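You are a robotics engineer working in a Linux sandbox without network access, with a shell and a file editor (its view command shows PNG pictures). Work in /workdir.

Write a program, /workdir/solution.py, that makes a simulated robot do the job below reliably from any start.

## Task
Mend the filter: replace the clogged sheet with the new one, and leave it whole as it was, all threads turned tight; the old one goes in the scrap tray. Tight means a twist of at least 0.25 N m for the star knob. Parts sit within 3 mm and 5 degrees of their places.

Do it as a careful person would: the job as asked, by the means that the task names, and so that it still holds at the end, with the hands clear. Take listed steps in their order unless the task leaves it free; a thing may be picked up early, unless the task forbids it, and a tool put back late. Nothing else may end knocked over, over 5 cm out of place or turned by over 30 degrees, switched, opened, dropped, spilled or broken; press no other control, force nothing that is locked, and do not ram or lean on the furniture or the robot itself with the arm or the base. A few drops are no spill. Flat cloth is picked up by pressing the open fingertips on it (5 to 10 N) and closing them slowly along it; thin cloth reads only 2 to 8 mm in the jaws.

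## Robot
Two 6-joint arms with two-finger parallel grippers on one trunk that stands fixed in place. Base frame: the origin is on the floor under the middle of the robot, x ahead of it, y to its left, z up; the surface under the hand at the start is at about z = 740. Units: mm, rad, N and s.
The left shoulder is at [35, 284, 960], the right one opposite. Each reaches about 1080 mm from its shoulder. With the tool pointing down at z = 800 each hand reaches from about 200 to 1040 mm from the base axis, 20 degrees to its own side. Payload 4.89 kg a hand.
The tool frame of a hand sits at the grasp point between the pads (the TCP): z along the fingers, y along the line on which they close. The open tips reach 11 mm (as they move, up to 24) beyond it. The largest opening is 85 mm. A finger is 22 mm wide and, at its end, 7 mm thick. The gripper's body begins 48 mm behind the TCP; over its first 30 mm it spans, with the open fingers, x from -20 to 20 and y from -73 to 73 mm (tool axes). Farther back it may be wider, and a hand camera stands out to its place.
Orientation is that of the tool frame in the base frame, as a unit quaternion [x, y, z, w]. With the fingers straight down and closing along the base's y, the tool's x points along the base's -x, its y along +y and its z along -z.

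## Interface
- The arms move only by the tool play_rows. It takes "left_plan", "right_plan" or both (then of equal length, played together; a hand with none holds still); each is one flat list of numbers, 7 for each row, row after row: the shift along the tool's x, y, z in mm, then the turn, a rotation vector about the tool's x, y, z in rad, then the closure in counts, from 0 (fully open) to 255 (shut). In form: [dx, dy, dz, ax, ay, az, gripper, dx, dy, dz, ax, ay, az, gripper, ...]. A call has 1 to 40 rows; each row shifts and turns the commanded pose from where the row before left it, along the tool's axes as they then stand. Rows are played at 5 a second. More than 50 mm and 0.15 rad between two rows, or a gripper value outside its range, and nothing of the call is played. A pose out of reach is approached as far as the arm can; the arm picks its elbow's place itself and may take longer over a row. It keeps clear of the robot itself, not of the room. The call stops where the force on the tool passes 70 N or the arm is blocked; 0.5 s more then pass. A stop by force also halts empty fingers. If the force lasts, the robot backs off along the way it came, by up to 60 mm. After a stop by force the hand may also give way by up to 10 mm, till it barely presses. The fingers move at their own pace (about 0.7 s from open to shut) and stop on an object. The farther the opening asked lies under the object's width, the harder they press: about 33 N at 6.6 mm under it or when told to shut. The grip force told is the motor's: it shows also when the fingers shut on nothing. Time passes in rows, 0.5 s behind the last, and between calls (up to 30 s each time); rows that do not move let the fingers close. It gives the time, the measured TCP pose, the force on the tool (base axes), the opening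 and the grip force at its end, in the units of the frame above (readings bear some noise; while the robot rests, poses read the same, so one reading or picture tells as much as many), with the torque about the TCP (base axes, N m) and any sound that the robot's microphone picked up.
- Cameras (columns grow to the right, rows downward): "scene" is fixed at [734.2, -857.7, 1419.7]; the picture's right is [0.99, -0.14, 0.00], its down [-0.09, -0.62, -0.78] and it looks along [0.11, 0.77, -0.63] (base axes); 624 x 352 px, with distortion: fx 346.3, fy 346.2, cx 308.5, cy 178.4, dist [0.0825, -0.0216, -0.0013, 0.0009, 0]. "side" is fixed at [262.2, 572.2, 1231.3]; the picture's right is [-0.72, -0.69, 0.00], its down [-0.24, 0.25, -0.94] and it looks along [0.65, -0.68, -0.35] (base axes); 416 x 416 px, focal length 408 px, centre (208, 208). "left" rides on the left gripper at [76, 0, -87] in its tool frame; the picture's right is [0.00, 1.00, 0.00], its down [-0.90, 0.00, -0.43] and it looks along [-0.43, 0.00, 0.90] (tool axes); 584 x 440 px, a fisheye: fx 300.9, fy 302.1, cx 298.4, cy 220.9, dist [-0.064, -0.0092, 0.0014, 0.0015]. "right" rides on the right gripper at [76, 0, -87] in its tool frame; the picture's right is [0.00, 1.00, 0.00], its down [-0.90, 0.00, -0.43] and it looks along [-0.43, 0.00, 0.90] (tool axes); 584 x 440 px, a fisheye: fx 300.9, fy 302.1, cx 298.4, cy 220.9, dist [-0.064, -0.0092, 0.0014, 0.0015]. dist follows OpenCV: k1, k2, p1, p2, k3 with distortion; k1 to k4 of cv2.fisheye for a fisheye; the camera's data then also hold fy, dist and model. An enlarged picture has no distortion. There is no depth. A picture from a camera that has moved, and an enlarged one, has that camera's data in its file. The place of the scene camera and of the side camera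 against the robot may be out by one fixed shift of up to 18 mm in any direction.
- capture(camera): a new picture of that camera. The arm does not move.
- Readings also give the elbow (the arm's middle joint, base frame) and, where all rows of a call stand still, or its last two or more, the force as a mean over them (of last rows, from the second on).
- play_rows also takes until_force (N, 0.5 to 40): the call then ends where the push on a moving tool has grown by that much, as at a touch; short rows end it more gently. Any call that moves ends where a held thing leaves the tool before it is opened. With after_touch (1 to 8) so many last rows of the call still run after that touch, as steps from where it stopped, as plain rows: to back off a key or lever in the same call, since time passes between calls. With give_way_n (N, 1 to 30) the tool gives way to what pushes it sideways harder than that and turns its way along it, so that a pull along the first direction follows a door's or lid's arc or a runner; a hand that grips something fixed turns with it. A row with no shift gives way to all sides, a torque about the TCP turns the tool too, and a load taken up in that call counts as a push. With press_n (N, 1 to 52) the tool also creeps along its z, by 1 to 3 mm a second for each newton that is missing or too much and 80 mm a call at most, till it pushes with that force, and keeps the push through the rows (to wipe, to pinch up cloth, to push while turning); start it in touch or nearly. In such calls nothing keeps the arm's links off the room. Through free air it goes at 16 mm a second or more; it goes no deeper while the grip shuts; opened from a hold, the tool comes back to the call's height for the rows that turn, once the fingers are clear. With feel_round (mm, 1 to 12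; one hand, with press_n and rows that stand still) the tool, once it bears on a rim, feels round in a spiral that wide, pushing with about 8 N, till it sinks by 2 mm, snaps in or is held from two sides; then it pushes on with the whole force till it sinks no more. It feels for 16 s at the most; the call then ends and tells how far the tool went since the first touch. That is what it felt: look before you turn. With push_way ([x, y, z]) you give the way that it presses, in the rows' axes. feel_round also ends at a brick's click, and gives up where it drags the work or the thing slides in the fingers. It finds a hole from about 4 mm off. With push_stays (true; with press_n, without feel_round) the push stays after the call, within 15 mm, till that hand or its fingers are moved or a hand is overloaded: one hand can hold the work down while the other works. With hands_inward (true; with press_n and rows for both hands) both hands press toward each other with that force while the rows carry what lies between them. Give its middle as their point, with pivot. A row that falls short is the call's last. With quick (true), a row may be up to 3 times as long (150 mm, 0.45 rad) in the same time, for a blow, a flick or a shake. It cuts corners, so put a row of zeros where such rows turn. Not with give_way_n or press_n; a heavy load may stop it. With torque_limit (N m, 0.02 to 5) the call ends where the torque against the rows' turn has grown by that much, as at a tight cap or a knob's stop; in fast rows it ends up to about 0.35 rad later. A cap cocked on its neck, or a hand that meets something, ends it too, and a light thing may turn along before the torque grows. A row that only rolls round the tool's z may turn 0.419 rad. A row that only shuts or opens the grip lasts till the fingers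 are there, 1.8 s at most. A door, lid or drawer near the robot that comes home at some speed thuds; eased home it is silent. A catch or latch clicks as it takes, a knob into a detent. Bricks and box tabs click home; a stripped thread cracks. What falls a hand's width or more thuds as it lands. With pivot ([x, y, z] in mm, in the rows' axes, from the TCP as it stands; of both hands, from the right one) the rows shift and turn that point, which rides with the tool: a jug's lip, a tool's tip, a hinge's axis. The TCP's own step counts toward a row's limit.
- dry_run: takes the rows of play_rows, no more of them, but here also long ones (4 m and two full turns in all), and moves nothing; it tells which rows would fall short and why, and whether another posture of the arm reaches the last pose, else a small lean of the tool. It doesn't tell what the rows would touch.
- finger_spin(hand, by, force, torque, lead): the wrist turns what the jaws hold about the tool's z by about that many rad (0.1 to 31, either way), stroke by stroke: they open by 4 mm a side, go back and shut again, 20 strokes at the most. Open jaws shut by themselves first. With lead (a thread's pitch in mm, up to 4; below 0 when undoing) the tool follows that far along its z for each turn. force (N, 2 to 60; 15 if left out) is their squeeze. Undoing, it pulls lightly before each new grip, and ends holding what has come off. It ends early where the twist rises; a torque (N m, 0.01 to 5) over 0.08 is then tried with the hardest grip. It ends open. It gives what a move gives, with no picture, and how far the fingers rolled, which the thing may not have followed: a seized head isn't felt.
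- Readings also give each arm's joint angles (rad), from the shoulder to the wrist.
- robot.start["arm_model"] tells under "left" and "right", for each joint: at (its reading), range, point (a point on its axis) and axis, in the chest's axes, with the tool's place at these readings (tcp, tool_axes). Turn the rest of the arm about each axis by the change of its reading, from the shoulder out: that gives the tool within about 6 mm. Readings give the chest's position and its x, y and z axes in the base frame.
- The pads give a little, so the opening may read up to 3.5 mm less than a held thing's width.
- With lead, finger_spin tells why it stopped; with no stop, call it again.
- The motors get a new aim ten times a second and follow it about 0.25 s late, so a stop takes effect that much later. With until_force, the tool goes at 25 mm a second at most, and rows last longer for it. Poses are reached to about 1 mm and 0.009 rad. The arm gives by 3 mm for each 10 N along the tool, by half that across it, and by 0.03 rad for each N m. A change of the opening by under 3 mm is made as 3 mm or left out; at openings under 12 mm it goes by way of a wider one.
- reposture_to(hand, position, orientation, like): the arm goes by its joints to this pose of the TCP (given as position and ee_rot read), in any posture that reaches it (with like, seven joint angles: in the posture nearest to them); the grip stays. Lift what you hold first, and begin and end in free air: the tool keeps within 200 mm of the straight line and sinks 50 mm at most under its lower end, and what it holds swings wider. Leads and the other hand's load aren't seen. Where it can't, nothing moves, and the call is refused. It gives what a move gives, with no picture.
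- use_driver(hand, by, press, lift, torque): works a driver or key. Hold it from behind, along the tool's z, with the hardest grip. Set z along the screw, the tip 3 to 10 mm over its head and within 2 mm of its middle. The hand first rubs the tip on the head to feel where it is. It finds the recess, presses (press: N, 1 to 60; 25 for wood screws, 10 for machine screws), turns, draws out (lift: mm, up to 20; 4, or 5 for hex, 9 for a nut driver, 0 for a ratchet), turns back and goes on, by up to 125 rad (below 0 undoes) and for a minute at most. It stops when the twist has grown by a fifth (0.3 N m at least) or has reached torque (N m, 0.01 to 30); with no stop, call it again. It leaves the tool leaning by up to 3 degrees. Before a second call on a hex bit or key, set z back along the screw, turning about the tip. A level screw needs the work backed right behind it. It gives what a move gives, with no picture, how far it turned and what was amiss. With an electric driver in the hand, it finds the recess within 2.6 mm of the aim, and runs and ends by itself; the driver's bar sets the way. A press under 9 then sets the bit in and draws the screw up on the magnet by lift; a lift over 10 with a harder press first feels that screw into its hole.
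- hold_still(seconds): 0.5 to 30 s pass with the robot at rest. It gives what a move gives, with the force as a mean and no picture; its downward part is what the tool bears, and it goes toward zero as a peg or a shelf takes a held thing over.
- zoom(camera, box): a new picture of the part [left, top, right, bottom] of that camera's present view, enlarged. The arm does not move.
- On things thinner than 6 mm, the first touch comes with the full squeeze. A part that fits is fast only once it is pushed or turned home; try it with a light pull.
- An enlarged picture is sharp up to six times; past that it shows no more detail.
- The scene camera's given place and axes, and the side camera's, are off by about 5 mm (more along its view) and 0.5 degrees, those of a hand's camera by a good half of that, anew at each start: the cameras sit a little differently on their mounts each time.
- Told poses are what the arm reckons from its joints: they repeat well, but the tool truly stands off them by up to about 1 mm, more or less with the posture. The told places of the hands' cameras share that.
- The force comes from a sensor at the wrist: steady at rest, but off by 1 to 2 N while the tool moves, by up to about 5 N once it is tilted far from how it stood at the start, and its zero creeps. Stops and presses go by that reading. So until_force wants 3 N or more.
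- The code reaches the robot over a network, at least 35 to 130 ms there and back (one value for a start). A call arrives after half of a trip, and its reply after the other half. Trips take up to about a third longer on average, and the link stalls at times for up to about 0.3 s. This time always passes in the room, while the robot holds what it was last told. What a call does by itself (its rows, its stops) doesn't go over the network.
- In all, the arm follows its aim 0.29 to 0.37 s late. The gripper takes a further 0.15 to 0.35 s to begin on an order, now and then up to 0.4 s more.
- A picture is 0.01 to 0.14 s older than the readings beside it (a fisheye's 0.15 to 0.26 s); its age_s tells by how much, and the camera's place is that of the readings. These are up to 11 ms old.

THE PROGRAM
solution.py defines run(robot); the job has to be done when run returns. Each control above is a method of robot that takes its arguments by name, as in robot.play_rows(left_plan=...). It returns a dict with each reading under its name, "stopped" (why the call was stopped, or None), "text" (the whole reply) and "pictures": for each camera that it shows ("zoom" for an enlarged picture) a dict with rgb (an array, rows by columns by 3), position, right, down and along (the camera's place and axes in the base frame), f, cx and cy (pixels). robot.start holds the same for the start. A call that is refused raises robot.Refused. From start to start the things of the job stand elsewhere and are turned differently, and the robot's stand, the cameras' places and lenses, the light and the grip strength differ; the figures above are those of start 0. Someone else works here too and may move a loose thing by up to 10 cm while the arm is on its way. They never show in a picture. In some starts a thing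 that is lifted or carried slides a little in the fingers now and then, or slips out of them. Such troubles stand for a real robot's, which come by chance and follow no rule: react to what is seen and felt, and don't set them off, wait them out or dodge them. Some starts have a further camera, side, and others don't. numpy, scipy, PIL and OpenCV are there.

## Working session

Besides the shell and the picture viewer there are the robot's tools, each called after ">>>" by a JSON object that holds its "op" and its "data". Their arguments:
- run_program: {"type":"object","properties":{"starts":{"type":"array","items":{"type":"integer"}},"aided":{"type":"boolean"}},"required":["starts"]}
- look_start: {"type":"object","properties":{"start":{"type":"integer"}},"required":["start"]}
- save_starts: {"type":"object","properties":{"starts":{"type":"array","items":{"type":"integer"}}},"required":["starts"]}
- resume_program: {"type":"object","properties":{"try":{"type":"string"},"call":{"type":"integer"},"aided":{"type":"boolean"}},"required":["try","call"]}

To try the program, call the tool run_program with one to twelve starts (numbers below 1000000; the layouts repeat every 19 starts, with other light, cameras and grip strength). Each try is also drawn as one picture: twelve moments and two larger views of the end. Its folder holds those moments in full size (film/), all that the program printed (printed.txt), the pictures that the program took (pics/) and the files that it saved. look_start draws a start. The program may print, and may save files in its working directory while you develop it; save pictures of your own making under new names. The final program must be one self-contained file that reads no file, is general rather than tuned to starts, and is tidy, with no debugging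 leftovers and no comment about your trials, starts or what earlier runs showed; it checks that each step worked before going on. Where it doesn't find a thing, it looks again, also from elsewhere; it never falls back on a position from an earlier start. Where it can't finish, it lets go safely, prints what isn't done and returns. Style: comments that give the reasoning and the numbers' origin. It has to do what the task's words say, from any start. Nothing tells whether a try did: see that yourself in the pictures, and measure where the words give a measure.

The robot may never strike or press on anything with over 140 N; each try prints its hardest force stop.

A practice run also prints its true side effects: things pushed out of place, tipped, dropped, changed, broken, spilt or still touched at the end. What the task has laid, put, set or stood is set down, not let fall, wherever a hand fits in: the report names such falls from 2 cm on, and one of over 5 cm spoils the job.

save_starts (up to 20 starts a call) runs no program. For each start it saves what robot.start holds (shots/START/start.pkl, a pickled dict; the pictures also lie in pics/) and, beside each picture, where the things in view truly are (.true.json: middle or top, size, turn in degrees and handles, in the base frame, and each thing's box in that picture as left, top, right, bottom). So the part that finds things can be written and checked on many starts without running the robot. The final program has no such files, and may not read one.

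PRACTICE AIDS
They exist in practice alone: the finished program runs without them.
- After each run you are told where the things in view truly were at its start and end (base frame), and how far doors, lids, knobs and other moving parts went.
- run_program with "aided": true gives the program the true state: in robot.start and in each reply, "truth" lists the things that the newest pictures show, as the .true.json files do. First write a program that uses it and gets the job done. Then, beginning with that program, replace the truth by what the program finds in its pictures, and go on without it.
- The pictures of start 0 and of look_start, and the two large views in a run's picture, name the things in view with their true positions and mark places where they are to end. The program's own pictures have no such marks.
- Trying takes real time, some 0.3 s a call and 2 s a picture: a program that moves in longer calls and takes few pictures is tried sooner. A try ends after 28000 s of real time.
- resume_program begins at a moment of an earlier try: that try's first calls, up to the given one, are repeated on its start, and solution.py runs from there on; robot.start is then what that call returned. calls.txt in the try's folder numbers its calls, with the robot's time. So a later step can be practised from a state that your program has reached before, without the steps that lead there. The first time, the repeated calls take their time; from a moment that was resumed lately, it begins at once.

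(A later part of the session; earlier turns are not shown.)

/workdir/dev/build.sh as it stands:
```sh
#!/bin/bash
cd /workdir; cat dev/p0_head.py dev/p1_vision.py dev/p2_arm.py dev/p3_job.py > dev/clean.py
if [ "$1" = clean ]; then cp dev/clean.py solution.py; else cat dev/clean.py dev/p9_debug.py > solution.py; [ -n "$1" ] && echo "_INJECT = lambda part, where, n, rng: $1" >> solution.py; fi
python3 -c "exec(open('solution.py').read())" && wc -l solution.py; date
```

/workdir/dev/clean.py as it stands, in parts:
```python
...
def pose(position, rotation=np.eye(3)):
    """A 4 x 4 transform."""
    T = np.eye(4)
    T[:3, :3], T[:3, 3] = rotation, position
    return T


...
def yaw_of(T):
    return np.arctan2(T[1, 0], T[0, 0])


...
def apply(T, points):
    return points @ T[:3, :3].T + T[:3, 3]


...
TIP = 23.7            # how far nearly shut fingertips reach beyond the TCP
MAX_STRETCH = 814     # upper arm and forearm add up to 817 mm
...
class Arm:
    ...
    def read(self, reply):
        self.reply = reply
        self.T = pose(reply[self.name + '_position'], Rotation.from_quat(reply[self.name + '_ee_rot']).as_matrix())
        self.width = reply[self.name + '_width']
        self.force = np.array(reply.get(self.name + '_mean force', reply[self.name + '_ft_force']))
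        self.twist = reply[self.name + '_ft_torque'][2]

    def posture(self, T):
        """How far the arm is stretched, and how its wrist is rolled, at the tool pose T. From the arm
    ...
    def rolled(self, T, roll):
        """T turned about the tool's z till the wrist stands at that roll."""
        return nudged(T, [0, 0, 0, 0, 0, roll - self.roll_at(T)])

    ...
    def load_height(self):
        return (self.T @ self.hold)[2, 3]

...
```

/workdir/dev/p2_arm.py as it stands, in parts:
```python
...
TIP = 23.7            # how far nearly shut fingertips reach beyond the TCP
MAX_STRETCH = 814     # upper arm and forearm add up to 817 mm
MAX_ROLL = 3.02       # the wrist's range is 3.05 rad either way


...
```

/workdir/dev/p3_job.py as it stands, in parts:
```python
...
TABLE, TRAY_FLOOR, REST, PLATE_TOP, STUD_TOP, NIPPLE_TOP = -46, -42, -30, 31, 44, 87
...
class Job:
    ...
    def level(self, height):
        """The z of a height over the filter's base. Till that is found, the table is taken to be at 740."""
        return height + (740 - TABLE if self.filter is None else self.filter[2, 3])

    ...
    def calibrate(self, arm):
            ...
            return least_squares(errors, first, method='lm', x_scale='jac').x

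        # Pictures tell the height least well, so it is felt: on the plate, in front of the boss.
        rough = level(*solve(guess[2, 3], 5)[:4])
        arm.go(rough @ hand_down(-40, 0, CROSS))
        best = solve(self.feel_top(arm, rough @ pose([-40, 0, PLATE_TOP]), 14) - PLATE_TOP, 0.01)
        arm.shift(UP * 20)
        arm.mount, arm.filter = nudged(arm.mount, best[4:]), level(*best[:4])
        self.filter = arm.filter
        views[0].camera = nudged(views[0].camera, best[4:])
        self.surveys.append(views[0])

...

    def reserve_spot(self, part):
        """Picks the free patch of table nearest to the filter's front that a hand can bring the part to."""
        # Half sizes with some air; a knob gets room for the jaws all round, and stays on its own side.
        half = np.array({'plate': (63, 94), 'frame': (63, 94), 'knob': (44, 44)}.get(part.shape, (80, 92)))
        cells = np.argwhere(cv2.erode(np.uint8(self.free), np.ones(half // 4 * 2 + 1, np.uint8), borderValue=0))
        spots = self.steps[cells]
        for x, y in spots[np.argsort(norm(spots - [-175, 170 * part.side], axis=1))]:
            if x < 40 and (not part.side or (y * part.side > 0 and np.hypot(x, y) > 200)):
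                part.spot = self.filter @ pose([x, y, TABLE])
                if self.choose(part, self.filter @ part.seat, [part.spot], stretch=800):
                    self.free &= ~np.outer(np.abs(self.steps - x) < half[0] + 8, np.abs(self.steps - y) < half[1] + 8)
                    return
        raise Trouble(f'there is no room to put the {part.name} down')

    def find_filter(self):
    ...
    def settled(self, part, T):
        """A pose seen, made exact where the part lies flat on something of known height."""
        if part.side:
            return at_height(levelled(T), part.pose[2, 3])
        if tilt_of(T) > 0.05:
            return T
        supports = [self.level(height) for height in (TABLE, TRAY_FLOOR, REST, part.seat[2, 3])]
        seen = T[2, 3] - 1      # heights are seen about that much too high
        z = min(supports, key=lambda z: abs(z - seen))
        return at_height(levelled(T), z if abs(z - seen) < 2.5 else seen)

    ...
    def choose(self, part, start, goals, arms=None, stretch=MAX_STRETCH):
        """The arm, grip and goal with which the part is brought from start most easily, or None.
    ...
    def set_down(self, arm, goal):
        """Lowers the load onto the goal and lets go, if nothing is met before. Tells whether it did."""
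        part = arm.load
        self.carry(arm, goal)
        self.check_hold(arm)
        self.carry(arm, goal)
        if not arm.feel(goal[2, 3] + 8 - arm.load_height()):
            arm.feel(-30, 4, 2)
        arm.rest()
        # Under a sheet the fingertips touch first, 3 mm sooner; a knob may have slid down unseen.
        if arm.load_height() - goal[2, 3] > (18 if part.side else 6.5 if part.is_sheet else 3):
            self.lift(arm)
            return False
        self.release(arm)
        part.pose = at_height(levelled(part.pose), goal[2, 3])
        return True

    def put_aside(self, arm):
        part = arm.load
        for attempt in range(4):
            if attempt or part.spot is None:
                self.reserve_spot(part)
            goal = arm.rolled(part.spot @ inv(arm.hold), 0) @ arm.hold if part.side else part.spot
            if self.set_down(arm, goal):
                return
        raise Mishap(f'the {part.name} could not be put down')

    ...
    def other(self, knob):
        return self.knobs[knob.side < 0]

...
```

```bash
cd /workdir; for s in 111 103; do n=$(grep -n "== scrap" runs/024_start$s/log.txt | head -1 | cut -d: -f1); sed -n "$n,\$p" runs/024_start$s/log.txt | grep -v "~" | cut -c1-210 | head -62 | tail -42; echo ------; done
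```

```text
== lift right
  #291 518s r 13r [ -0.13   0.13 -64.12   0.     0.     0.  ] g174 until_f=18 > [737.7, -50.4, 869.1] q 0.326 F [-0.4, 0.1, -1.3] M 0.01 w 30.1 17.8  
== check_hold right
  #292 520s r still > [737.7, -50.4, 869.0] q 0.326 F [-0.32, 0.15, -1.38] M 0.02 w 30.1 18.4  
  #293 capture right
    fit old sheet (810.3 -49.8 851.4 y0.1 t0.002) share 0.77 n40  centre [810.31 -49.81 853.35] truth [([810.0, -50.0, 852.0], 0.0, 0)]
   hold old sheet [-72.58   0.72  17.74] [ 0.11  0.33 -0.31]
== carry right 
  #294 522s r 10r [ -20.89 -324.03   -0.19    0.     -0.     -0.  ] g174 > [759.3, -375.3, 870.4] q -0.127 F [0.0, 0.2, -1.0] M 0.03 w 30.1 18.2  
  #295 524s r still > [759.4, -374.9, 870.1] q -0.126 F [0.0, 0.24, -1.06] M 0.02 w 30.1 18.7  
  #296 capture right
    search tray r20 (825.9 -371.2 738.7 y-1.8 t0.000) 0.40
    fit tray (829.8 -370.5 739.1 y-0.1 t0.007) share 0.82 n194  centre [ 829.82 -370.64  754.1 ] truth [([830.0, -370.0, 755.0], 0.0, 0)]
== set_down right 
== carry right 
  #297 525s r 1r [ 2.27  3.92  0.19 -0.    0.    0.  ] g174 > [756.7, -371.0, 869.8] q -0.12 F [-0.3, -0.2, -0.7] M 0.01 w 30.1 18.0  
== check_hold right
  #298 526s r still > [756.7, -370.8, 869.7] q -0.12 F [0.03, -0.34, -0.56] M 0.02 w 30.1 18.5  
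  #299 capture right
    fit old sheet (829.4 -370.3 851.9 y0.0 t0.007) share 0.86 n55  centre [ 829.36 -370.25  853.93] truth [([829.0, -370.0, 852.0], 0.0, 0)]
   hold old sheet [-72.57   0.64  18.09] [ 0.34  0.87 -0.17]
== carry right 
  #300 527s r 1r [-0.35 -0.25  0.96 -0.01 -0.    0.  ] g174 > [757.1, -371.7, 868.5] q -0.127 F [0.4, 0.0, -0.6] M 0.04 w 30.1 18.5  
  #301 532s r 21r [  0.6   -1.   100.15   0.     0.     0.  ] g174 until_f=5.0 > [758.0, -370.6, 767.5] q -0.124 F [-1.4, -0.2, 3.9] M -0.03 w 30.1 17.9  
  #302 533s r 15r [ 0.18 -0.3  30.    0.    0.    0.  ] g174 until_f=4 > [757.9, -370.5, 767.4] q -0.124 F [0.1, -0.1, 0.3] M 0.03 w 30.1 18.1 STOP in row 3 (right hand): the force on the tool changed by as muc
  #303 534s r still > [757.9, -370.5, 767.4] q -0.124 F [0.18, -0.14, 0.07] M 0.02 w 30.1 18.5  
== lift right
  #304 539s r 20r [ -0.6    1.   -99.61   0.     0.     0.  ] g174 until_f=18 > [757.2, -371.2, 867.6] q -0.126 F [0.1, 0.3, -1.5] M 0.0 w 30.1 18.2  
== check_hold right
  #305 540s r still > [757.2, -371.1, 867.3] q -0.126 F [0.0, 0.0, -1.28] M 0.0 w 30.1 17.7  
  #306 capture right
    fit old sheet (829.8 -370.4 849.7 y-0.1 t0.006) share 0.91 n53  centre [ 829.84 -370.38  851.71] truth [([830.0, -371.0, 850.0], 0.0, 0)]
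   hold old sheet [-72.49   0.63  18.16] [0.51 1.11 0.03]
== carry right 
  #307 541s r 1r [ 0.12 -0.11  0.79  0.   -0.   -0.  ] g174 > [757.2, -371.0, 867.2] q -0.122 F [0.2, 0.0, -1.1] M 0.01 w 30.1 18.7  
  #308 542s r still > [757.3, -370.9, 866.9] q -0.122 F [0.29, -0.04, -1.09] M 0.01 w 30.1 17.9  
  #309 capture right
    search tray r20 (824.8 -370.5 738.7 y-2.1 t0.000) 0.38
    fit tray (829.9 -370.2 738.8 y0.0 t0.008) share 0.86 n193  centre [ 830.   -370.31  753.8 ] truth [([830.0, -370.0, 755.0], 0.0, 0)]
== set_down right 
== carry right 
  #310 544s r 1r [ 0.07 -0.11  0.46 -0.   -0.   -0.  ] g174 > [757.1, -371.0, 866.0] q -0.122 F [0.2, 0.1, -1.3] M 0.01 w 30.1 18.3  
------
  #288 520s r 1r [0. 0. 0. 0. 0. 0.] g174 > [787.8, 49.9, 805.2] q 0.415 F [0.12, -0.05, 0.98] M 0.0 w 30.0 17.8  
  #289 522s r still > [787.8, 49.9, 805.2] q 0.415 F [0.03, -0.18, 1.2] M 0.01 w 30.0 18.7  
== lift right
  #290 525s r 14r [  0.39   0.26 -65.06   0.     0.     0.  ] g174 until_f=18 > [787.7, 49.8, 869.1] q 0.414 F [0.2, 0.0, -0.4] M -0.01 w 30.0 18.5  
== check_hold right
  #291 526s r still > [787.6, 49.8, 868.8] q 0.414 F [0.26, -0.06, -0.42] M 0.0 w 30.0 17.7  
  #292 capture right
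    fit old sheet (859.3 49.8 850.6 y0.1 t0.006) share 0.82 n47  centre [859.29  49.76 852.64] truth [([860.0, 50.0, 852.0], 0.0, 0)]
   hold old sheet [-71.83  -0.29  17.56] [-0.01 -0.28  0.05]
== carry right 
  #293 529s r 10r [ -21.75 -319.42    0.33    0.     -0.01    0.01] g174 > [808.7, -270.2, 868.6] q 0.028 F [0.1, 0.2, -0.2] M 0.0 w 30.0 18.9  
  #294 530s r still > [808.8, -269.8, 868.4] q 0.028 F [0.42, 0.21, -0.23] M 0.0 w 30.0 18.8  
  #295 capture right
    search tray r20 (875.2 -268.1 738.5 y1.7 t0.000) 0.39
    fit tray (879.5 -270.2 739.7 y0.1 t0.017) share 0.84 n196  centre [ 879.48 -270.42  754.67] truth [([880.0, -270.0, 755.0], 0.0, 0)]
== set_down right 
== carry right 
  #296 532s r 1r [ 1.11 -0.3   0.7  -0.   -0.   -0.01] g174 > [807.7, -270.4, 867.9] q 0.028 F [0.4, 0.3, -0.3] M 0.01 w 30.0 18.1  
== check_hold right
  #297 533s r still > [807.6, -270.4, 867.9] q 0.028 F [0.33, 0.06, -0.15] M 0.0 w 30.0 17.9  
  #298 capture right
    fit old sheet (879.6 -271.1 850.2 y-0.3 t0.005) share 0.88 n64  centre [ 879.64 -271.09  852.25] truth [([880.0, -271.0, 851.0], 0.0, 0)]
   hold old sheet [-72.05  -0.27  17.66] [-0.13 -0.49 -0.  ]
== carry right 
  #299 534s r 1r [ 0.1   0.35  0.07  0.    0.01 -0.01] g174 > [807.3, -269.1, 867.5] q 0.014 F [0.3, -0.1, -0.2] M 0.0 w 30.0 18.6  
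  #300 539s r 20r [-0.2 -0.2 99.2  0.   0.   0. ] g174 until_f=5.0 > [807.3, -270.0, 767.6] q 0.012 F [0.9, -0.2, -0.3] M 0.02 w 30.0 18.4  
  #301 540s r 15r [-0.06 -0.06 30.    0.    0.    0.  ] g174 until_f=4 > [807.4, -270.2, 766.9] q 0.012 F [0.9, 0.0, 0.7] M 0.02 w 30.0 18.3 STOP in row 3 (right hand): the force on the tool changed by as much 
  #302 541s r still > [807.4, -270.2, 766.9] q 0.012 F [0.95, -0.06, 0.58] M 0.04 w 30.0 18.4  
== lift right
  #303 546s r 20r [  0.2    0.2  -99.82   0.     0.     0.  ] g174 until_f=18 > [807.7, -270.1, 867.0] q 0.012 F [0.3, -0.3, -0.4] M -0.01 w 30.0 18.8  
== check_hold right
  #304 547s r still > [807.8, -270.1, 867.0] q 0.012 F [0.58, -0.18, -0.59] M 0.0 w 30.0 18.4  
  #305 capture right
    fit old sheet (879.5 -269.5 849.4 y0.7 t0.005) share 0.89 n63  centre [ 879.51 -269.55  851.43] truth [([880.0, -270.0, 850.0], 0.0, 0)]
   hold old sheet [-71.75  -0.12  17.43] [-0.5  -0.27 -0.35]
== carry right 
  #306 548s r 1r [0.04 0.21 0.4  0.   0.   0.01] g174 > [807.8, -270.1, 866.8] q 0.024 F [0.5, -0.3, -0.5] M 0.0 w 30.0 18.4  
  #307 549s r still > [807.7, -270.0, 866.8] q 0.024 F [0.56, -0.35, -0.69] M 0.0 w 30.0 18.2  
  #308 capture right
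    search tray r20 (874.5 -272.7 738.5 y-1.9 t0.000) 0.39
    fit tray (879.3 -270.1 739.4 y0.1 t0.010) share 0.90 n196  centre [ 879.42 -270.27  754.4 ] truth [([880.0, -270.0, 755.0], 0.0, 0)]
== set_down right 
------
```

```bash
cd /workdir; n=$(grep -n "caught something" runs/024_start102/log.txt | head -1 | cut -d: -f1); sed -n "$((n-26)),$((n))p" runs/024_start102/log.txt | grep -v "~" | cut -c1-200; echo; for d in runs/016_start{1,2,3} runs/024_start10{0,1,2,4,5}; do grep "hold old" $d/log.txt | head -2 | cut -c1-70 | tr '\n' ' '; echo; done; grep -h "   filter (" runs/024*/log.txt | cut -c1-50 | tr '\n' ' '
```

```text
    search knob on its head r20 (800.4 -505.2 740.4 y107.6 t0.000) 0.25
    search knob on its side r20 (807.9 -511.2 740.4 y140.9 t0.000) 0.24
    search knob aslant r20 (801.1 -508.1 740.4 y163.8 t0.000) 0.37
    match_knob knob (801.4 -509.6 740.4 y101.9 t0.000) 0.56 truth [([683.0, 173.0, 756.0], 109.0, 0), ([802.0, -509.0, 756.0], 44.0, 0)]
    fit knob (801.4 -509.1 740.3 y103.2 t0.000) share 0.88 n42  centre [ 801.39 -509.12  756.81] truth [([683.0, 173.0, 756.0], 109.0, 0), ([802.0, -509.0, 756.0], 44.0, 0)]
== pick_up right right knob 
== grasp right right knob 
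  #503 834s r 1r [0. 0. 0. 0. 0. 0.] g80 > [795.6, -474.1, 846.8] q -2.059 F [0.97, 0.42, 1.3] M 0.01 w 58.1 0.1  
  #504 836s r 8r [35.47  2.39 14.86 -0.    0.01  0.  ] g80 until_f=8 > [801.3, -508.5, 831.8] q -2.101 F [0.5, 0.5, 0.9] M 0.01 w 58.1 0.0  
  #505 837s r 1r [ 0.62  0.05  0.   -0.   -0.    0.  ] g80 > [801.3, -508.6, 831.8] q -2.098 F [0.6, 0.5, 0.5] M 0.01 w 58.1 0.1  
  #506 840s r 12r [ 0.31 -0.23 55.4   0.    0.    0.  ] g80 until_f=4 > [801.6, -509.3, 776.2] q -2.1 F [0.5, 0.4, 1.9] M 0.01 w 58.1 0.1  
  #507 841s r still > [801.6, -509.3, 776.3] q -2.1 F [0.43, 0.44, 1.88] M 0.02 w 58.1 0.0  
  #508 843s r 1r [0. 0. 0. 0. 0. 0.] g255 > [801.6, -509.3, 776.4] q -2.1 F [0.27, 0.52, 1.99] M 0.01 w 40.7 27.9  
  #509 844s r still > [801.6, -509.3, 776.4] q -2.1 F [0.16, 0.56, 1.97] M 0.01 w 40.7 27.1  
  #510 846s r 3r [  0.06   0.07 -15.     0.     0.     0.  ] g255 until_f=18 > [801.3, -509.1, 791.2] q -2.1 F [0.3, 0.6, -0.5] M -0.02 w 40.7 28.5  
  #511 847s r still > [801.3, -509.1, 791.3] q -2.1 F [0.22, 0.64, -0.49] M -0.01 w 40.7 27.8  
== lower_and_open right
  #512 848s r 4r [-0.07 -0.09 19.9   0.    0.    0.  ] g255 until_f=4 > [801.9, -509.5, 776.3] q -2.1 F [1.3, 1.3, 1.9] M 0.01 w 40.7 27.6 STOP in row 4 (right hand): the force on the tool changed by 
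== release right
  #513 850s r 1r [0. 0. 0. 0. 0. 0.] g80 > [801.9, -509.6, 776.3] q -2.1 F [1.04, 1.35, 1.16] M 0.01 w 58.8 0.0  
  #514 851s r 3r [  0.06   0.07 -15.     0.     0.     0.  ] g80 until_f=8 > [801.6, -509.5, 791.4] q -2.1 F [0.5, 0.7, 0.6] M -0.01 w 58.8 0.1  
  #515 852s r 1r [  0.17   0.21 -45.     0.     0.     0.  ] g80 > [801.3, -509.4, 836.5] q -2.1 F [0.8, 0.4, 0.6] M -0.02 w 58.8 0.0  
!! pick_up Mishap('the jaws have caught something with the right knob')




   hold old sheet [-72.53   0.39  22.17] [0.58 4.53 0.48]    hold old sheet [-72.59   0.43  22.26] [0.62 4.55 0.5 ] 
   hold old sheet [-71.68  -0.01  19.42] [-0.22  0.33  0.8 ]    hold old sheet [-71.71  -0.07  19.52] [-0.27  0.54  0.81] 
   hold old sheet [-71.15   0.63  19.11] [-0.02  0.73 -0.03]    hold old sheet [-71.62   0.26  19.39] [ 0.06  0.22 -0.01] 
   hold old sheet [-71.76   0.44  18.97] [ 0.28 -0.13 -0.52]    hold old sheet [-71.71   0.57  19.1 ] [ 0.56  0.15 -0.29] 
   hold old sheet [-72.     0.53  19.12] [0.41 0.63 0.02]    hold old sheet [-72.21   0.49  19.33] [ 0.22  0.51 -0.23] 
   filter (809.8 100.3 786.1 y-0.0 t0.000) yaw mra    filter (810.2 100.3 786.3 y0.3 t0.000) yaw mrad    filter (809.7 100.5 786.1 y-0.1 t0.000) yaw mra    filter (810.3 100.6 785.8 y0.3 t0.000) yaw mrad    filter (859.5 -0.0 785.6 y0.0 t0.000) yaw mrad     filter (860.2 0.2 786.4 y0.1 t0.000) yaw mrad 1    filter (859.5 50.1 785.6 y-0.1 t0.000) yaw mrad    filter (859.6 50.6 784.5 y0.2 t0.000) yaw mrad     filter (810.3 50.3 786.1 y-0.0 t0.000) yaw mrad    filter (810.1 50.3 786.0 y0.1 t0.000) yaw mrad     filter (860.4 -50.3 786.4 y-0.1 t0.000) yaw mra    filter (860.0 -50.1 786.0 y-0.1 t0.000) yaw mra    filter (809.9 0.4 785.9 y-0.0 t0.000) yaw mrad     filter (809.9 -0.5 785.1 y0.0 t0.000) yaw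 mrad     filter (810.0 1.4 786.6 y-0.0 t0.000) yaw mrad     filter (810.6 0.7 786.6 y-0.1 t0.000) yaw mrad     filter (860.1 -99.9 786.2 y-0.1 t0.000) yaw mra    filter (860.2 -100.1 785.9 y0.1 t0.000) yaw mra    filter (809.9 0.1 786.0 y-0.1 t0.000) yaw mrad     filter (809.5 -0.1 785.9 y0.1 t0.000) yaw mrad     filter (810.3 -0.2 787.4 y-0.2 t0.000) yaw mrad    filter (810.0 0.4 785.8 y0.1 t0.000) yaw mrad 1    filter (809.5 -49.7 786.2 y-0.1 t0.000) yaw mra    filter (809.7 -49.9 784.7 y-0.1 t0.000) yaw mra grep: runs/016_start3/log.txt: No such file or directory
```

```bash
cd /workdir; for s in 103 106 110 111 104; do grep -A14 "== calibrate" runs/024_start$s/log.txt >/dev/null; awk '/== feel_top/{c++; f=(c<=2)?7:0} f>0{print; f--}' runs/024_start$s/log.txt | grep -E "until_f=4|still" | cut -c1-150; echo; done; for f in $(grep -l "caught something" runs/02[0-3]*/log.txt); do grep -B12 "pick_up Mishap('the jaws have caught" $f | grep -E "still" | cut -c1-120; echo; done
```

```text
  #29 45s r 10r [ 0.1 -0.1 24.   0.   0.   0. ] g255 until_f=4 > [819.8, 50.1, 840.3] q 0.405 F [-0.1, 0.3, 0.4] M 0.01 w 0.0 25.8 STOP in row 7 (righ
  #30 46s r still > [819.8, 50.1, 840.3] q 0.405 F [0.08, 0.21, 0.29] M 0.0 w 0.0 26.4  
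  #59 92s l 10r [-0.05 -0.05 24.    0.    0.    0.  ] g255 until_f=4 > [819.7, 50.1, 839.2] q 0.3 F [-0.1, -0.2, 0.0] M 0.03 w 0.0 26.3 STOP in row 9 
  #60 93s l still > [819.7, 50.1, 839.2] q 0.3 F [-0.27, -0.2, -0.35] M 0.02 w 0.0 26.8  

  #29 45s r 10r [-0.   -0.05 24.    0.    0.    0.  ] g255 until_f=4 > [770.0, 0.5, 840.6] q 0.374 F [0.3, 0.2, 1.0] M 0.01 w 0.0 22.0 STOP in row 9 (
  #30 46s r still > [770.0, 0.5, 840.6] q 0.374 F [0.22, 0.08, 0.57] M 0.01 w 0.0 22.0  
  #59 90s l 10r [ 0.05  0.1  24.    0.    0.    0.  ] g255 until_f=4 > [769.8, -0.4, 839.8] q 0.374 F [-0.2, -0.7, 1.2] M 0.0 w 0.0 24.6 STOP in row 8
  #60 91s l still > [769.8, -0.3, 839.8] q 0.374 F [0.08, -0.78, 0.59] M 0.0 w 0.0 25.0  

  #29 41s r 10r [ 0.14 -0.05 24.    0.    0.    0.  ] g255 until_f=4 > [770.9, -0.3, 842.1] q 0.37 F [0.4, -0.1, 0.9] M 0.0 w 0.0 23.1 STOP in row 8 (
  #30 42s r still > [770.9, -0.3, 842.1] q 0.37 F [0.61, -0.07, 0.32] M 0.0 w 0.0 25.6  
  #59 84s l 10r [ 0.  0. 24.  0.  0.  0.] g255 until_f=4 > [770.1, 0.7, 840.5] q 0.37 F [-0.3, -0.1, 0.4] M -0.01 w 0.0 23.0 STOP in row 9 (left hand)
  #60 85s l still > [770.0, 0.7, 840.5] q 0.37 F [-0.46, -0.05, 0.19] M 0.0 w 0.0 17.3  

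  #29 41s r 10r [ 0.1  -0.05 24.    0.    0.    0.  ] g255 until_f=4 > [769.8, -49.4, 840.9] q 0.311 F [0.8, 0.4, 0.4] M 0.03 w 0.0 26.4 STOP in row 7
  #30 42s r still > [769.8, -49.4, 840.9] q 0.311 F [0.52, 0.39, 0.15] M 0.03 w 0.0 27.1  
  #59 85s l 10r [ 0.14 -0.1  24.    0.    0.    0.  ] g255 until_f=4 > [769.9, -49.2, 839.4] q 0.429 F [-0.4, 0.1, 0.4] M 0.0 w 0.0 26.6 STOP in row 8
  #60 86s l still > [769.9, -49.2, 839.4] q 0.429 F [-0.51, -0.04, 0.33] M -0.01 w 0.0 26.7  

  #29 41s r 10r [-0.1   0.05 24.    0.    0.    0.  ] g255 until_f=4 > [770.1, 49.5, 840.8] q 0.426 F [1.0, -0.1, 1.1] M 0.01 w 0.0 28.7 STOP in row 8
  #30 42s r still > [770.1, 49.5, 840.8] q 0.426 F [0.75, -0.1, 0.74] M -0.01 w 0.0 31.7  
  #59 83s l 10r [ 0.   0.1 24.   0.   0.   0. ] g255 until_f=4 > [770.5, 50.7, 840.7] q 0.311 F [0.0, 0.5, 1.4] M 0.03 w 0.0 31.0 STOP in row 9 (left 
  #60 84s l still > [770.4, 50.7, 840.7] q 0.311 F [-0.15, 0.41, 0.88] M 0.03 w 0.0 31.1  
```

```bash
cd /workdir/dev; python3 - <<'E'
s=open('p3_job.py').read()
def rep(a,b,n=1):
    global s
    assert s.count(a)==n,(a,s.count(a))
    s=s.replace(a,b)
rep("""        # Under a sheet the fingertips touch first, 3 mm sooner; a knob may have slid down unseen.
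        if arm.load_height() - goal[2, 3] > (18 if part.side else 6.5 if part.is_sheet else 3):
""","""        # Under a sheet the fingertips touch first. Arm and picture may each be 2 mm out in height,
        # and a knob may have slid down the pads unseen.
        if min(arm.load_height(), arm.T[2, 3] - TIP) - goal[2, 3] > (18 if part.side else 5):
""")
rep("""        self.filter = arm.filter
""","""        reckoned = [other.filter for other in self.arms if other.filter is not None]
        self.filter = level(*np.mean([[*T[:3, 3], yaw_of(T)] for T in reckoned], axis=0))
""")
rep('''    def reserve_spot(self, part):
        """Picks the free patch of table nearest to the filter's front that a hand can bring the part to."""
''','''    def reserve_spot(self, part, holder=None):
        """Picks the free patch of table nearest to the filter's front that the part can be brought to:
        by the arm that holds it, or else by any."""
''')
rep("""                if self.choose(part, self.filter @ part.seat, [part.spot], stretch=800):
""","""                if (holder.posture(part.spot @ inv(holder.hold))[0] < 800 if holder
                        else self.choose(part, self.filter @ part.seat, [part.spot], stretch=800)):
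""")
rep("""            if attempt or part.spot is None:
                self.reserve_spot(part)
            goal = arm.rolled(part.spot @ inv(arm.hold), 0) @ arm.hold if part.side else part.spot
""","""            if attempt or part.spot is None or arm.posture(part.spot @ inv(arm.hold))[0] > MAX_STRETCH:
                self.reserve_spot(part, arm)
            goal = arm.rolled(part.spot @ inv(arm.hold), 0) @ arm.hold if part.side else part.spot
""")
rep("""        if part.side:
            # A knob weighs half""","""        if part.side and np.abs(apply(inv(self.tray.pose), part.pose[:3, 3])[:2]).max() < 150:
            # A knob weighs half""")
open('p3_job.py','w').write(s)
E
grep -n "part.spot = " p3_job.py
```

```text
186:                part.spot = self.filter @ pose([x, y, TABLE])
```

```bash
cd /workdir/dev; python3 - <<'E'
s=open('p3_job.py').read()
def rep(a,b,n=1):
    global s
    assert s.count(a)==n,(a,s.count(a))
    s=s.replace(a,b)
rep("""            if x < 40 and (not part.side or (y * part.side > 0 and np.hypot(x, y) > 200)):
                part.spot = self.filter @ pose([x, y, TABLE])
                if (holder.posture(part.spot @ inv(holder.hold))[0] < 800 if holder
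                        else self.choose(part, self.filter @ part.seat, [part.spot], stretch=800)):
                    self.free &= ~np.outer(np.abs(self.steps - x) < half[0] + 8, np.abs(self.steps - y) < half[1] + 8)
                    return
""","""            if x > 40 or (part.side and (y * part.side < 0 or np.hypot(x, y) < 200)):
                continue
            spot = self.filter @ pose([x, y, TABLE])
            if (holder.posture(spot @ inv(holder.hold))[0] < EASY_STRETCH if holder
                    else self.choose(part, self.filter @ part.seat, [spot], stretch=EASY_STRETCH)):
                self.free &= ~np.outer(np.abs(self.steps - x) < half[0] + 8, np.abs(self.steps - y) < half[1] + 8)
                part.spot = spot
                return
""")
open('p3_job.py','w').write(s)
s=open('p2_arm.py').read()
rep("""MAX_STRETCH = 814     # upper arm and forearm add up to 817 mm
""","""MAX_STRETCH = 814     # upper arm and forearm add up to 817 mm
EASY_STRETCH = 800    # leaves room for a part that lies a little off its place
""")
open('p2_arm.py','w').write(s)
E
./build.sh; awk 'length>120{print FILENAME": "FNR": "length}' p0_head.py p1_vision.py p2_arm.py p3_job.py
```

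```text
1388 solution.py
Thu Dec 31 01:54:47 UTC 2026
p1_vision.py: 209: 123
p1_vision.py: 262: 125
p1_vision.py: 277: 125
p2_arm.py: 115: 121
p3_job.py: 136: 125
p3_job.py: 164: 121
p3_job.py: 300: 121
```

>>> {"op": "run_program", "data": {"starts": [103,106,110,111,112,113,114,115,116,117,118,119], "aided": true}}

```text
start 103: the program ran to its end; ended at 1220 s after 698 calls; force stops 0; side effects: none; picture: runs/025_start103/film.png
truly, at the start (base frame, mm): new sheet middle [921.0, 315.0, 758.0], turned -72.0 degrees; hop screen middle [860.0, 50.0, 806.0], turned -90.0 degrees; filter frame middle [860.0, 50.0, 797.0], turned -90.0 degrees; pressure plate middle [860.0, 50.0, 840.0], turned -90.0 degrees; star knob middle [860.0, 118.0, 833.0], turned -90.0 degrees; star knob middle [860.0, -18.0, 833.0], turned -90.0 degrees; clogged sheet middle [860.0, 50.0, 788.0], turned -90.0 degrees; scrap tray top [880.0, -270.0, 744.0], turned -90.0 degrees; scrap tray middle [880.0, -270.0, 755.0], turned -90.0 degrees; sheet rest middle [826.0, 284.0, 748.0], turned -72.0 degrees
truly, at the end (base frame, mm): new sheet middle [859.0, 50.0, 788.0], turned -90.0 degrees; hop screen middle [860.0, 49.0, 806.0], turned -90.0 degrees; filter frame middle [860.0, 50.0, 797.0], turned -90.0 degrees; pressure plate middle [860.0, 49.0, 840.0], turned -90.0 degrees; star knob middle [860.0, 118.0, 833.0], turned -49.0 degrees; star knob middle [860.0, -18.0, 833.0], turned -37.0 degrees; clogged sheet middle [880.0, -269.0, 746.0], turned -90.0 degrees; scrap tray top [880.0, -270.0, 744.0], turned -90.0 degrees
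Done: the new sheet is in, both knobs are tight, and the old sheet lies in the tray.

start 106: the program ran to its end; ended at 1487 s after 815 calls; force stops 0; side effects: none; picture: runs/025_start106/film.png
truly, at the start (base frame, mm): new sheet middle [974.0, 242.0, 758.0], turned -98.0 degrees; hop screen middle [810.0, 0.0, 806.0], turned -90.0 degrees; filter frame middle [810.0, 0.0, 797.0], turned -90.0 degrees; pressure plate middle [810.0, 0.0, 840.0], turned -90.0 degrees; star knob middle [810.0, 68.0, 833.0], turned -90.0 degrees; star knob middle [810.0, -68.0, 833.0], turned -90.0 degrees; clogged sheet middle [810.0, 0.0, 788.0], turned -90.0 degrees; scrap tray top [830.0, -320.0, 744.0], turned -90.0 degrees; scrap tray middle [830.0, -320.0, 755.0], turned -90.0 degrees
truly, at the end (base frame, mm): new sheet middle [809.0, 1.0, 788.0], turned -90.0 degrees; hop screen middle [809.0, 0.0, 806.0], turned -90.0 degrees; filter frame middle [810.0, 0.0, 797.0], turned -90.0 degrees; pressure plate middle [809.0, 0.0, 840.0], turned -90.0 degrees; star knob middle [810.0, 68.0, 833.0], turned 6.0 degrees; star knob middle [810.0, -68.0, 833.0], turned -153.0 degrees; clogged sheet middle [830.0, -319.0, 746.0], turned -90.0 degrees; scrap tray top [830.0, -320.0, 744.0], turned -90.0 degrees
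Mishap: the right knob has left the fingers
Mishap: the old sheet has left the fingers
Done: the new sheet is in, both knobs are tight, and the old sheet lies in the tray.

start 110: the program ran to its end; ended at 1222 s after 713 calls; force stops 0; side effects: none; picture: runs/025_start110/film.png
truly, at the start (base frame, mm): new sheet middle [876.0, 276.0, 758.0], turned -105.0 degrees; hop screen middle [810.0, 0.0, 806.0], turned -90.0 degrees; filter frame middle [810.0, 0.0, 797.0], turned -90.0 degrees; pressure plate middle [810.0, 0.0, 840.0], turned -90.0 degrees; star knob middle [810.0, 68.0, 833.0], turned -90.0 degrees; star knob middle [810.0, -68.0, 833.0], turned -90.0 degrees; clogged sheet middle [810.0, 0.0, 788.0], turned -90.0 degrees; scrap tray top [830.0, -320.0, 744.0], turned -90.0 degrees; scrap tray middle [830.0, -320.0, 755.0], turned -90.0 degrees; sheet rest middle [779.0, 302.0, 748.0], turned -105.0 degrees
truly, at the end (base frame, mm): new sheet middle [810.0, 0.0, 788.0], turned -90.0 degrees; hop screen middle [810.0, -1.0, 806.0], turned -90.0 degrees; filter frame middle [810.0, 0.0, 797.0], turned -90.0 degrees; pressure plate middle [810.0, 0.0, 840.0], turned -90.0 degrees; star knob middle [810.0, 68.0, 833.0], turned 11.0 degrees; star knob middle [810.0, -68.0, 833.0], turned -41.0 degrees; clogged sheet middle [830.0, -321.0, 746.0], turned -91.0 degrees; scrap tray top [830.0, -320.0, 744.0], turned -90.0 degrees
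Done: the new sheet is in, both knobs are tight, and the old sheet lies in the tray.

start 111: the program ran to its end; ended at 1203 s after 698 calls; force stops 0; side effects: none; picture: runs/025_start111/film.png
truly, at the start (base frame, mm): new sheet middle [882.0, 235.0, 758.0], turned -83.0 degrees; hop screen middle [810.0, -50.0, 806.0], turned -90.0 degrees; filter frame middle [810.0, -50.0, 797.0], turned -90.0 degrees; pressure plate middle [810.0, -50.0, 840.0], turned -90.0 degrees; star knob middle [810.0, 18.0, 833.0], turned -90.0 degrees; star knob middle [810.0, -118.0, 833.0], turned -90.0 degrees; clogged sheet middle [810.0, -50.0, 788.0], turned -90.0 degrees; scrap tray top [830.0, -370.0, 744.0], turned -90.0 degrees; scrap tray middle [830.0, -370.0, 755.0], turned -90.0 degrees
truly, at the end (base frame, mm): new sheet middle [809.0, -50.0, 788.0], turned -90.0 degrees; hop screen middle [809.0, -50.0, 806.0], turned -90.0 degrees; filter frame middle [809.0, -50.0, 797.0], turned -90.0 degrees; pressure plate middle [810.0, -50.0, 840.0], turned -90.0 degrees; star knob middle [810.0, 18.0, 833.0], turned 1.0 degrees; star knob middle [810.0, -118.0, 833.0], turned -37.0 degrees; clogged sheet middle [829.0, -371.0, 746.0], turned -90.0 degrees; scrap tray top [830.0, -370.0, 744.0], turned -90.0 degrees
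Done: the new sheet is in, both knobs are tight, and the old sheet lies in the tray.

start 112: the program ran to its end; ended at 1239 s after 717 calls; force stops 0; side effects: none; picture: runs/025_start112/film.png
truly, at the start (base frame, mm): new sheet middle [879.0, 169.0, 758.0], turned -74.0 degrees; hop screen middle [860.0, -50.0, 806.0], turned -90.0 degrees; filter frame middle [860.0, -50.0, 797.0], turned -90.0 degrees; pressure plate middle [860.0, -50.0, 840.0], turned -90.0 degrees; star knob middle [860.0, 18.0, 833.0], turned -90.0 degrees; star knob middle [860.0, -118.0, 833.0], turned -90.0 degrees; clogged sheet middle [860.0, -50.0, 788.0], turned -90.0 degrees; scrap tray top [880.0, -370.0, 744.0], turned -90.0 degrees
truly, at the end (base frame, mm): new sheet middle [860.0, -51.0, 788.0], turned -90.0 degrees; hop screen middle [860.0, -51.0, 806.0], turned -90.0 degrees; filter frame middle [860.0, -50.0, 797.0], turned -90.0 degrees; pressure plate middle [861.0, -50.0, 840.0], turned -90.0 degrees; star knob middle [860.0, 18.0, 833.0], turned 5.0 degrees; star knob middle [860.0, -118.0, 833.0], turned -41.0 degrees; clogged sheet middle [880.0, -371.0, 746.0], turned -90.0 degrees; scrap tray top [880.0, -370.0, 744.0], turned -90.0 degrees
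Mishap: the new sheet has left the fingers
Done: the new sheet is in, both knobs are tight, and the old sheet lies in the tray.

start 113: the program ran to its end; ended at 1255 s after 759 calls; force stops 0; side effects: none; picture: runs/025_start113/film.png
truly, at the start (base frame, mm): new sheet middle [848.0, 270.0, 758.0], turned -84.0 degrees; hop screen middle [810.0, 0.0, 806.0], turned -90.0 degrees; filter frame middle [810.0, 0.0, 797.0], turned -90.0 degrees; pressure plate middle [810.0, 0.0, 840.0], turned -90.0 degrees; star knob middle [810.0, 68.0, 833.0], turned -90.0 degrees; star knob middle [810.0, -68.0, 833.0], turned -90.0 degrees; clogged sheet middle [810.0, 0.0, 788.0], turned -90.0 degrees; scrap tray top [830.0, -320.0, 744.0], turned -90.0 degrees
truly, at the end (base frame, mm): new sheet middle [810.0, 0.0, 788.0], turned -90.0 degrees; hop screen middle [810.0, 0.0, 806.0], turned -90.0 degrees; filter frame middle [810.0, 0.0, 797.0], turned -90.0 degrees; pressure plate middle [810.0, 0.0, 840.0], turned -90.0 degrees; star knob middle [810.0, 68.0, 833.0], turned 5.0 degrees; star knob middle [810.0, -68.0, 833.0], turned -40.0 degrees; clogged sheet middle [831.0, -321.0, 746.0], turned -89.0 degrees; scrap tray top [830.0, -320.0, 744.0], turned -90.0 degrees; sheet rest middle [748.0, 259.0, 748.0], turned -84.0 degrees
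Mishap: the old sheet has left the fingers
Mishap: the right knob has left the fingers
Done: the new sheet is in, both knobs are tight, and the old sheet lies in the tray.

start 114: the program ran to its end; ended at 1235 s after 715 calls; force stops 0; side effects: none; picture: runs/025_start114/film.png
truly, at the start (base frame, mm): new sheet middle [886.0, 199.0, 758.0], turned -106.0 degrees; hop screen middle [860.0, -50.0, 806.0], turned -90.0 degrees; filter frame middle [860.0, -50.0, 797.0], turned -90.0 degrees; pressure plate middle [860.0, -50.0, 840.0], turned -90.0 degrees; star knob middle [860.0, 18.0, 833.0], turned -90.0 degrees; star knob middle [860.0, -118.0, 833.0], turned -90.0 degrees; clogged sheet middle [860.0, -50.0, 788.0], turned -90.0 degrees; scrap tray top [880.0, -370.0, 744.0], turned -90.0 degrees; sheet rest middle [789.0, 227.0, 748.0], turned -106.0 degrees
truly, at the end (base frame, mm): new sheet middle [859.0, -50.0, 788.0], turned -90.0 degrees; hop screen middle [860.0, -51.0, 806.0], turned -90.0 degrees; filter frame middle [859.0, -50.0, 797.0], turned -90.0 degrees; pressure plate middle [859.0, -50.0, 840.0], turned -90.0 degrees; star knob middle [860.0, 18.0, 833.0], turned -12.0 degrees; star knob middle [860.0, -118.0, 833.0], turned -43.0 degrees; clogged sheet middle [882.0, -370.0, 746.0], turned -91.0 degrees; scrap tray top [880.0, -370.0, 744.0], turned -90.0 degrees
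Mishap: the screen is not seen in the fingers
Done: the new sheet is in, both knobs are tight, and the old sheet lies in the tray.

start 115: the program ran to its end; ended at 1196 s after 705 calls; force stops 0; side effects: none; picture: runs/025_start115/film.png
truly, at the start (base frame, mm): new sheet middle [881.0, 352.0, 758.0], turned -65.0 degrees; hop screen middle [810.0, 0.0, 806.0], turned -90.0 degrees; filter frame middle [810.0, 0.0, 797.0], turned -90.0 degrees; pressure plate middle [810.0, 0.0, 840.0], turned -90.0 degrees; star knob middle [810.0, 68.0, 833.0], turned -90.0 degrees; star knob middle [810.0, -68.0, 833.0], turned -90.0 degrees; clogged sheet middle [810.0, 0.0, 788.0], turned -90.0 degrees; scrap tray top [830.0, -320.0, 744.0], turned -90.0 degrees; scrap tray middle [830.0, -320.0, 755.0], turned -90.0 degrees
truly, at the end (base frame, mm): new sheet middle [810.0, 0.0, 788.0], turned -90.0 degrees; hop screen middle [810.0, -1.0, 806.0], turned -90.0 degrees; filter frame middle [809.0, 0.0, 797.0], turned -90.0 degrees; pressure plate middle [809.0, 0.0, 840.0], turned -90.0 degrees; star knob middle [810.0, 68.0, 833.0], turned 14.0 degrees; star knob middle [810.0, -68.0, 833.0], turned -38.0 degrees; clogged sheet middle [830.0, -319.0, 746.0], turned -90.0 degrees; scrap tray top [830.0, -320.0, 744.0], turned -90.0 degrees
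Done: the new sheet is in, both knobs are tight, and the old sheet lies in the tray.

start 116: the program ran to its end; ended at 1171 s after 694 calls; force stops 0; side effects: none; picture: runs/025_start116/film.png
truly, at the start (base frame, mm): new sheet middle [908.0, 428.0, 758.0], turned -82.0 degrees; hop screen middle [860.0, 100.0, 806.0], turned -90.0 degrees; filter frame middle [860.0, 100.0, 797.0], turned -90.0 degrees; pressure plate middle [860.0, 100.0, 840.0], turned -90.0 degrees; star knob middle [860.0, 168.0, 833.0], turned -90.0 degrees; star knob middle [860.0, 32.0, 833.0], turned -90.0 degrees; clogged sheet middle [860.0, 100.0, 788.0], turned -90.0 degrees; scrap tray top [880.0, -220.0, 744.0], turned -90.0 degrees; sheet rest middle [810.0, 414.0, 748.0], turned -82.0 degrees
truly, at the end (base frame, mm): new sheet middle [861.0, 99.0, 788.0], turned -90.0 degrees; hop screen middle [861.0, 99.0, 806.0], turned -90.0 degrees; filter frame middle [860.0, 100.0, 797.0], turned -90.0 degrees; pressure plate middle [860.0, 100.0, 840.0], turned -90.0 degrees; star knob middle [860.0, 168.0, 833.0], turned -45.0 degrees; star knob middle [860.0, 32.0, 833.0], turned -11.0 degrees; clogged sheet middle [880.0, -220.0, 746.0], turned -90.0 degrees; scrap tray top [880.0, -220.0, 744.0], turned -90.0 degrees
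Done: the new sheet is in, both knobs are tight, and the old sheet lies in the tray.

start 117: the program ran to its end; ended at 1239 s after 726 calls; force stops 0; side effects: none; picture: runs/025_start117/film.png
truly, at the start (base frame, mm): new sheet middle [873.0, 308.0, 758.0], turned -89.0 degrees; hop screen middle [810.0, 50.0, 806.0], turned -90.0 degrees; filter frame middle [810.0, 50.0, 797.0], turned -90.0 degrees; pressure plate middle [810.0, 50.0, 840.0], turned -90.0 degrees; star knob middle [810.0, 118.0, 833.0], turned -90.0 degrees; star knob middle [810.0, -18.0, 833.0], turned -90.0 degrees; clogged sheet middle [810.0, 50.0, 788.0], turned -90.0 degrees; scrap tray top [830.0, -270.0, 744.0], turned -90.0 degrees; sheet rest middle [773.0, 307.0, 748.0], turned -89.0 degrees
truly, at the end (base frame, mm): new sheet middle [810.0, 51.0, 788.0], turned -90.0 degrees; hop screen middle [809.0, 50.0, 806.0], turned -90.0 degrees; filter frame middle [810.0, 50.0, 797.0], turned -90.0 degrees; pressure plate middle [810.0, 49.0, 840.0], turned -90.0 degrees; star knob middle [810.0, 118.0, 833.0], turned 9.0 degrees; star knob middle [810.0, -18.0, 833.0], turned -37.0 degrees; clogged sheet middle [830.0, -272.0, 746.0], turned -90.0 degrees; scrap tray top [830.0, -270.0, 744.0], turned -90.0 degrees; sheet rest middle [773.0, 307.0, 748.0], turned -89.0 degrees
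Mishap: the frame has left the fingers
Done: the new sheet is in, both knobs are tight, and the old sheet lies in the tray.

start 118: the program ran to its end; ended at 1257 s after 741 calls; force stops 0; side effects: none; picture: runs/025_start118/film.png
truly, at the start (base frame, mm): new sheet middle [884.0, 193.0, 758.0], turned -95.0 degrees; hop screen middle [810.0, 0.0, 806.0], turned -90.0 degrees; filter frame middle [810.0, 0.0, 797.0], turned -90.0 degrees; pressure plate middle [810.0, 0.0, 840.0], turned -90.0 degrees; star knob middle [810.0, 68.0, 833.0], turned -90.0 degrees; star knob middle [810.0, -68.0, 833.0], turned -90.0 degrees; clogged sheet middle [810.0, 0.0, 788.0], turned -90.0 degrees; scrap tray top [830.0, -320.0, 744.0], turned -90.0 degrees
truly, at the end (base frame, mm): new sheet middle [810.0, 0.0, 788.0], turned -90.0 degrees; hop screen middle [810.0, -1.0, 806.0], turned -90.0 degrees; filter frame middle [809.0, 1.0, 797.0], turned -90.0 degrees; pressure plate middle [810.0, 1.0, 840.0], turned -90.0 degrees; star knob middle [810.0, 68.0, 833.0], turned 5.0 degrees; star knob middle [810.0, -68.0, 833.0], turned -47.0 degrees; clogged sheet middle [830.0, -320.0, 746.0], turned -91.0 degrees; scrap tray top [830.0, -320.0, 744.0], turned -90.0 degrees
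Mishap: the jaws missed the right knob
Mishap: the right knob is not where it was left
Done: the new sheet is in, both knobs are tight, and the old sheet lies in the tray.

start 119: the program ran to its end; ended at 1206 s after 727 calls; force stops 0; side effects: none; picture: runs/025_start119/film.png
truly, at the start (base frame, mm): new sheet middle [898.0, 378.0, 758.0], turned -82.0 degrees; hop screen middle [810.0, 100.0, 806.0], turned -90.0 degrees; filter frame middle [810.0, 100.0, 797.0], turned -90.0 degrees; pressure plate middle [810.0, 100.0, 840.0], turned -90.0 degrees; star knob middle [810.0, 168.0, 833.0], turned -90.0 degrees; star knob middle [810.0, 32.0, 833.0], turned -90.0 degrees; clogged sheet middle [810.0, 100.0, 788.0], turned -90.0 degrees; scrap tray top [830.0, -220.0, 744.0], turned -90.0 degrees; sheet rest middle [799.0, 365.0, 748.0], turned -82.0 degrees
truly, at the end (base frame, mm): new sheet middle [810.0, 100.0, 788.0], turned -90.0 degrees; hop screen middle [810.0, 99.0, 806.0], turned -90.0 degrees; filter frame middle [810.0, 100.0, 797.0], turned -90.0 degrees; pressure plate middle [810.0, 100.0, 840.0], turned -90.0 degrees; star knob middle [810.0, 168.0, 833.0], turned -47.0 degrees; star knob middle [810.0, 32.0, 833.0], turned -11.0 degrees; clogged sheet middle [830.0, -222.0, 746.0], turned -90.0 degrees; scrap tray top [830.0, -220.0, 744.0], turned -90.0 degrees
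Mishap: the screen has left the fingers
Done: the new sheet is in, both knobs are tight, and the old sheet lies in the tray.
```

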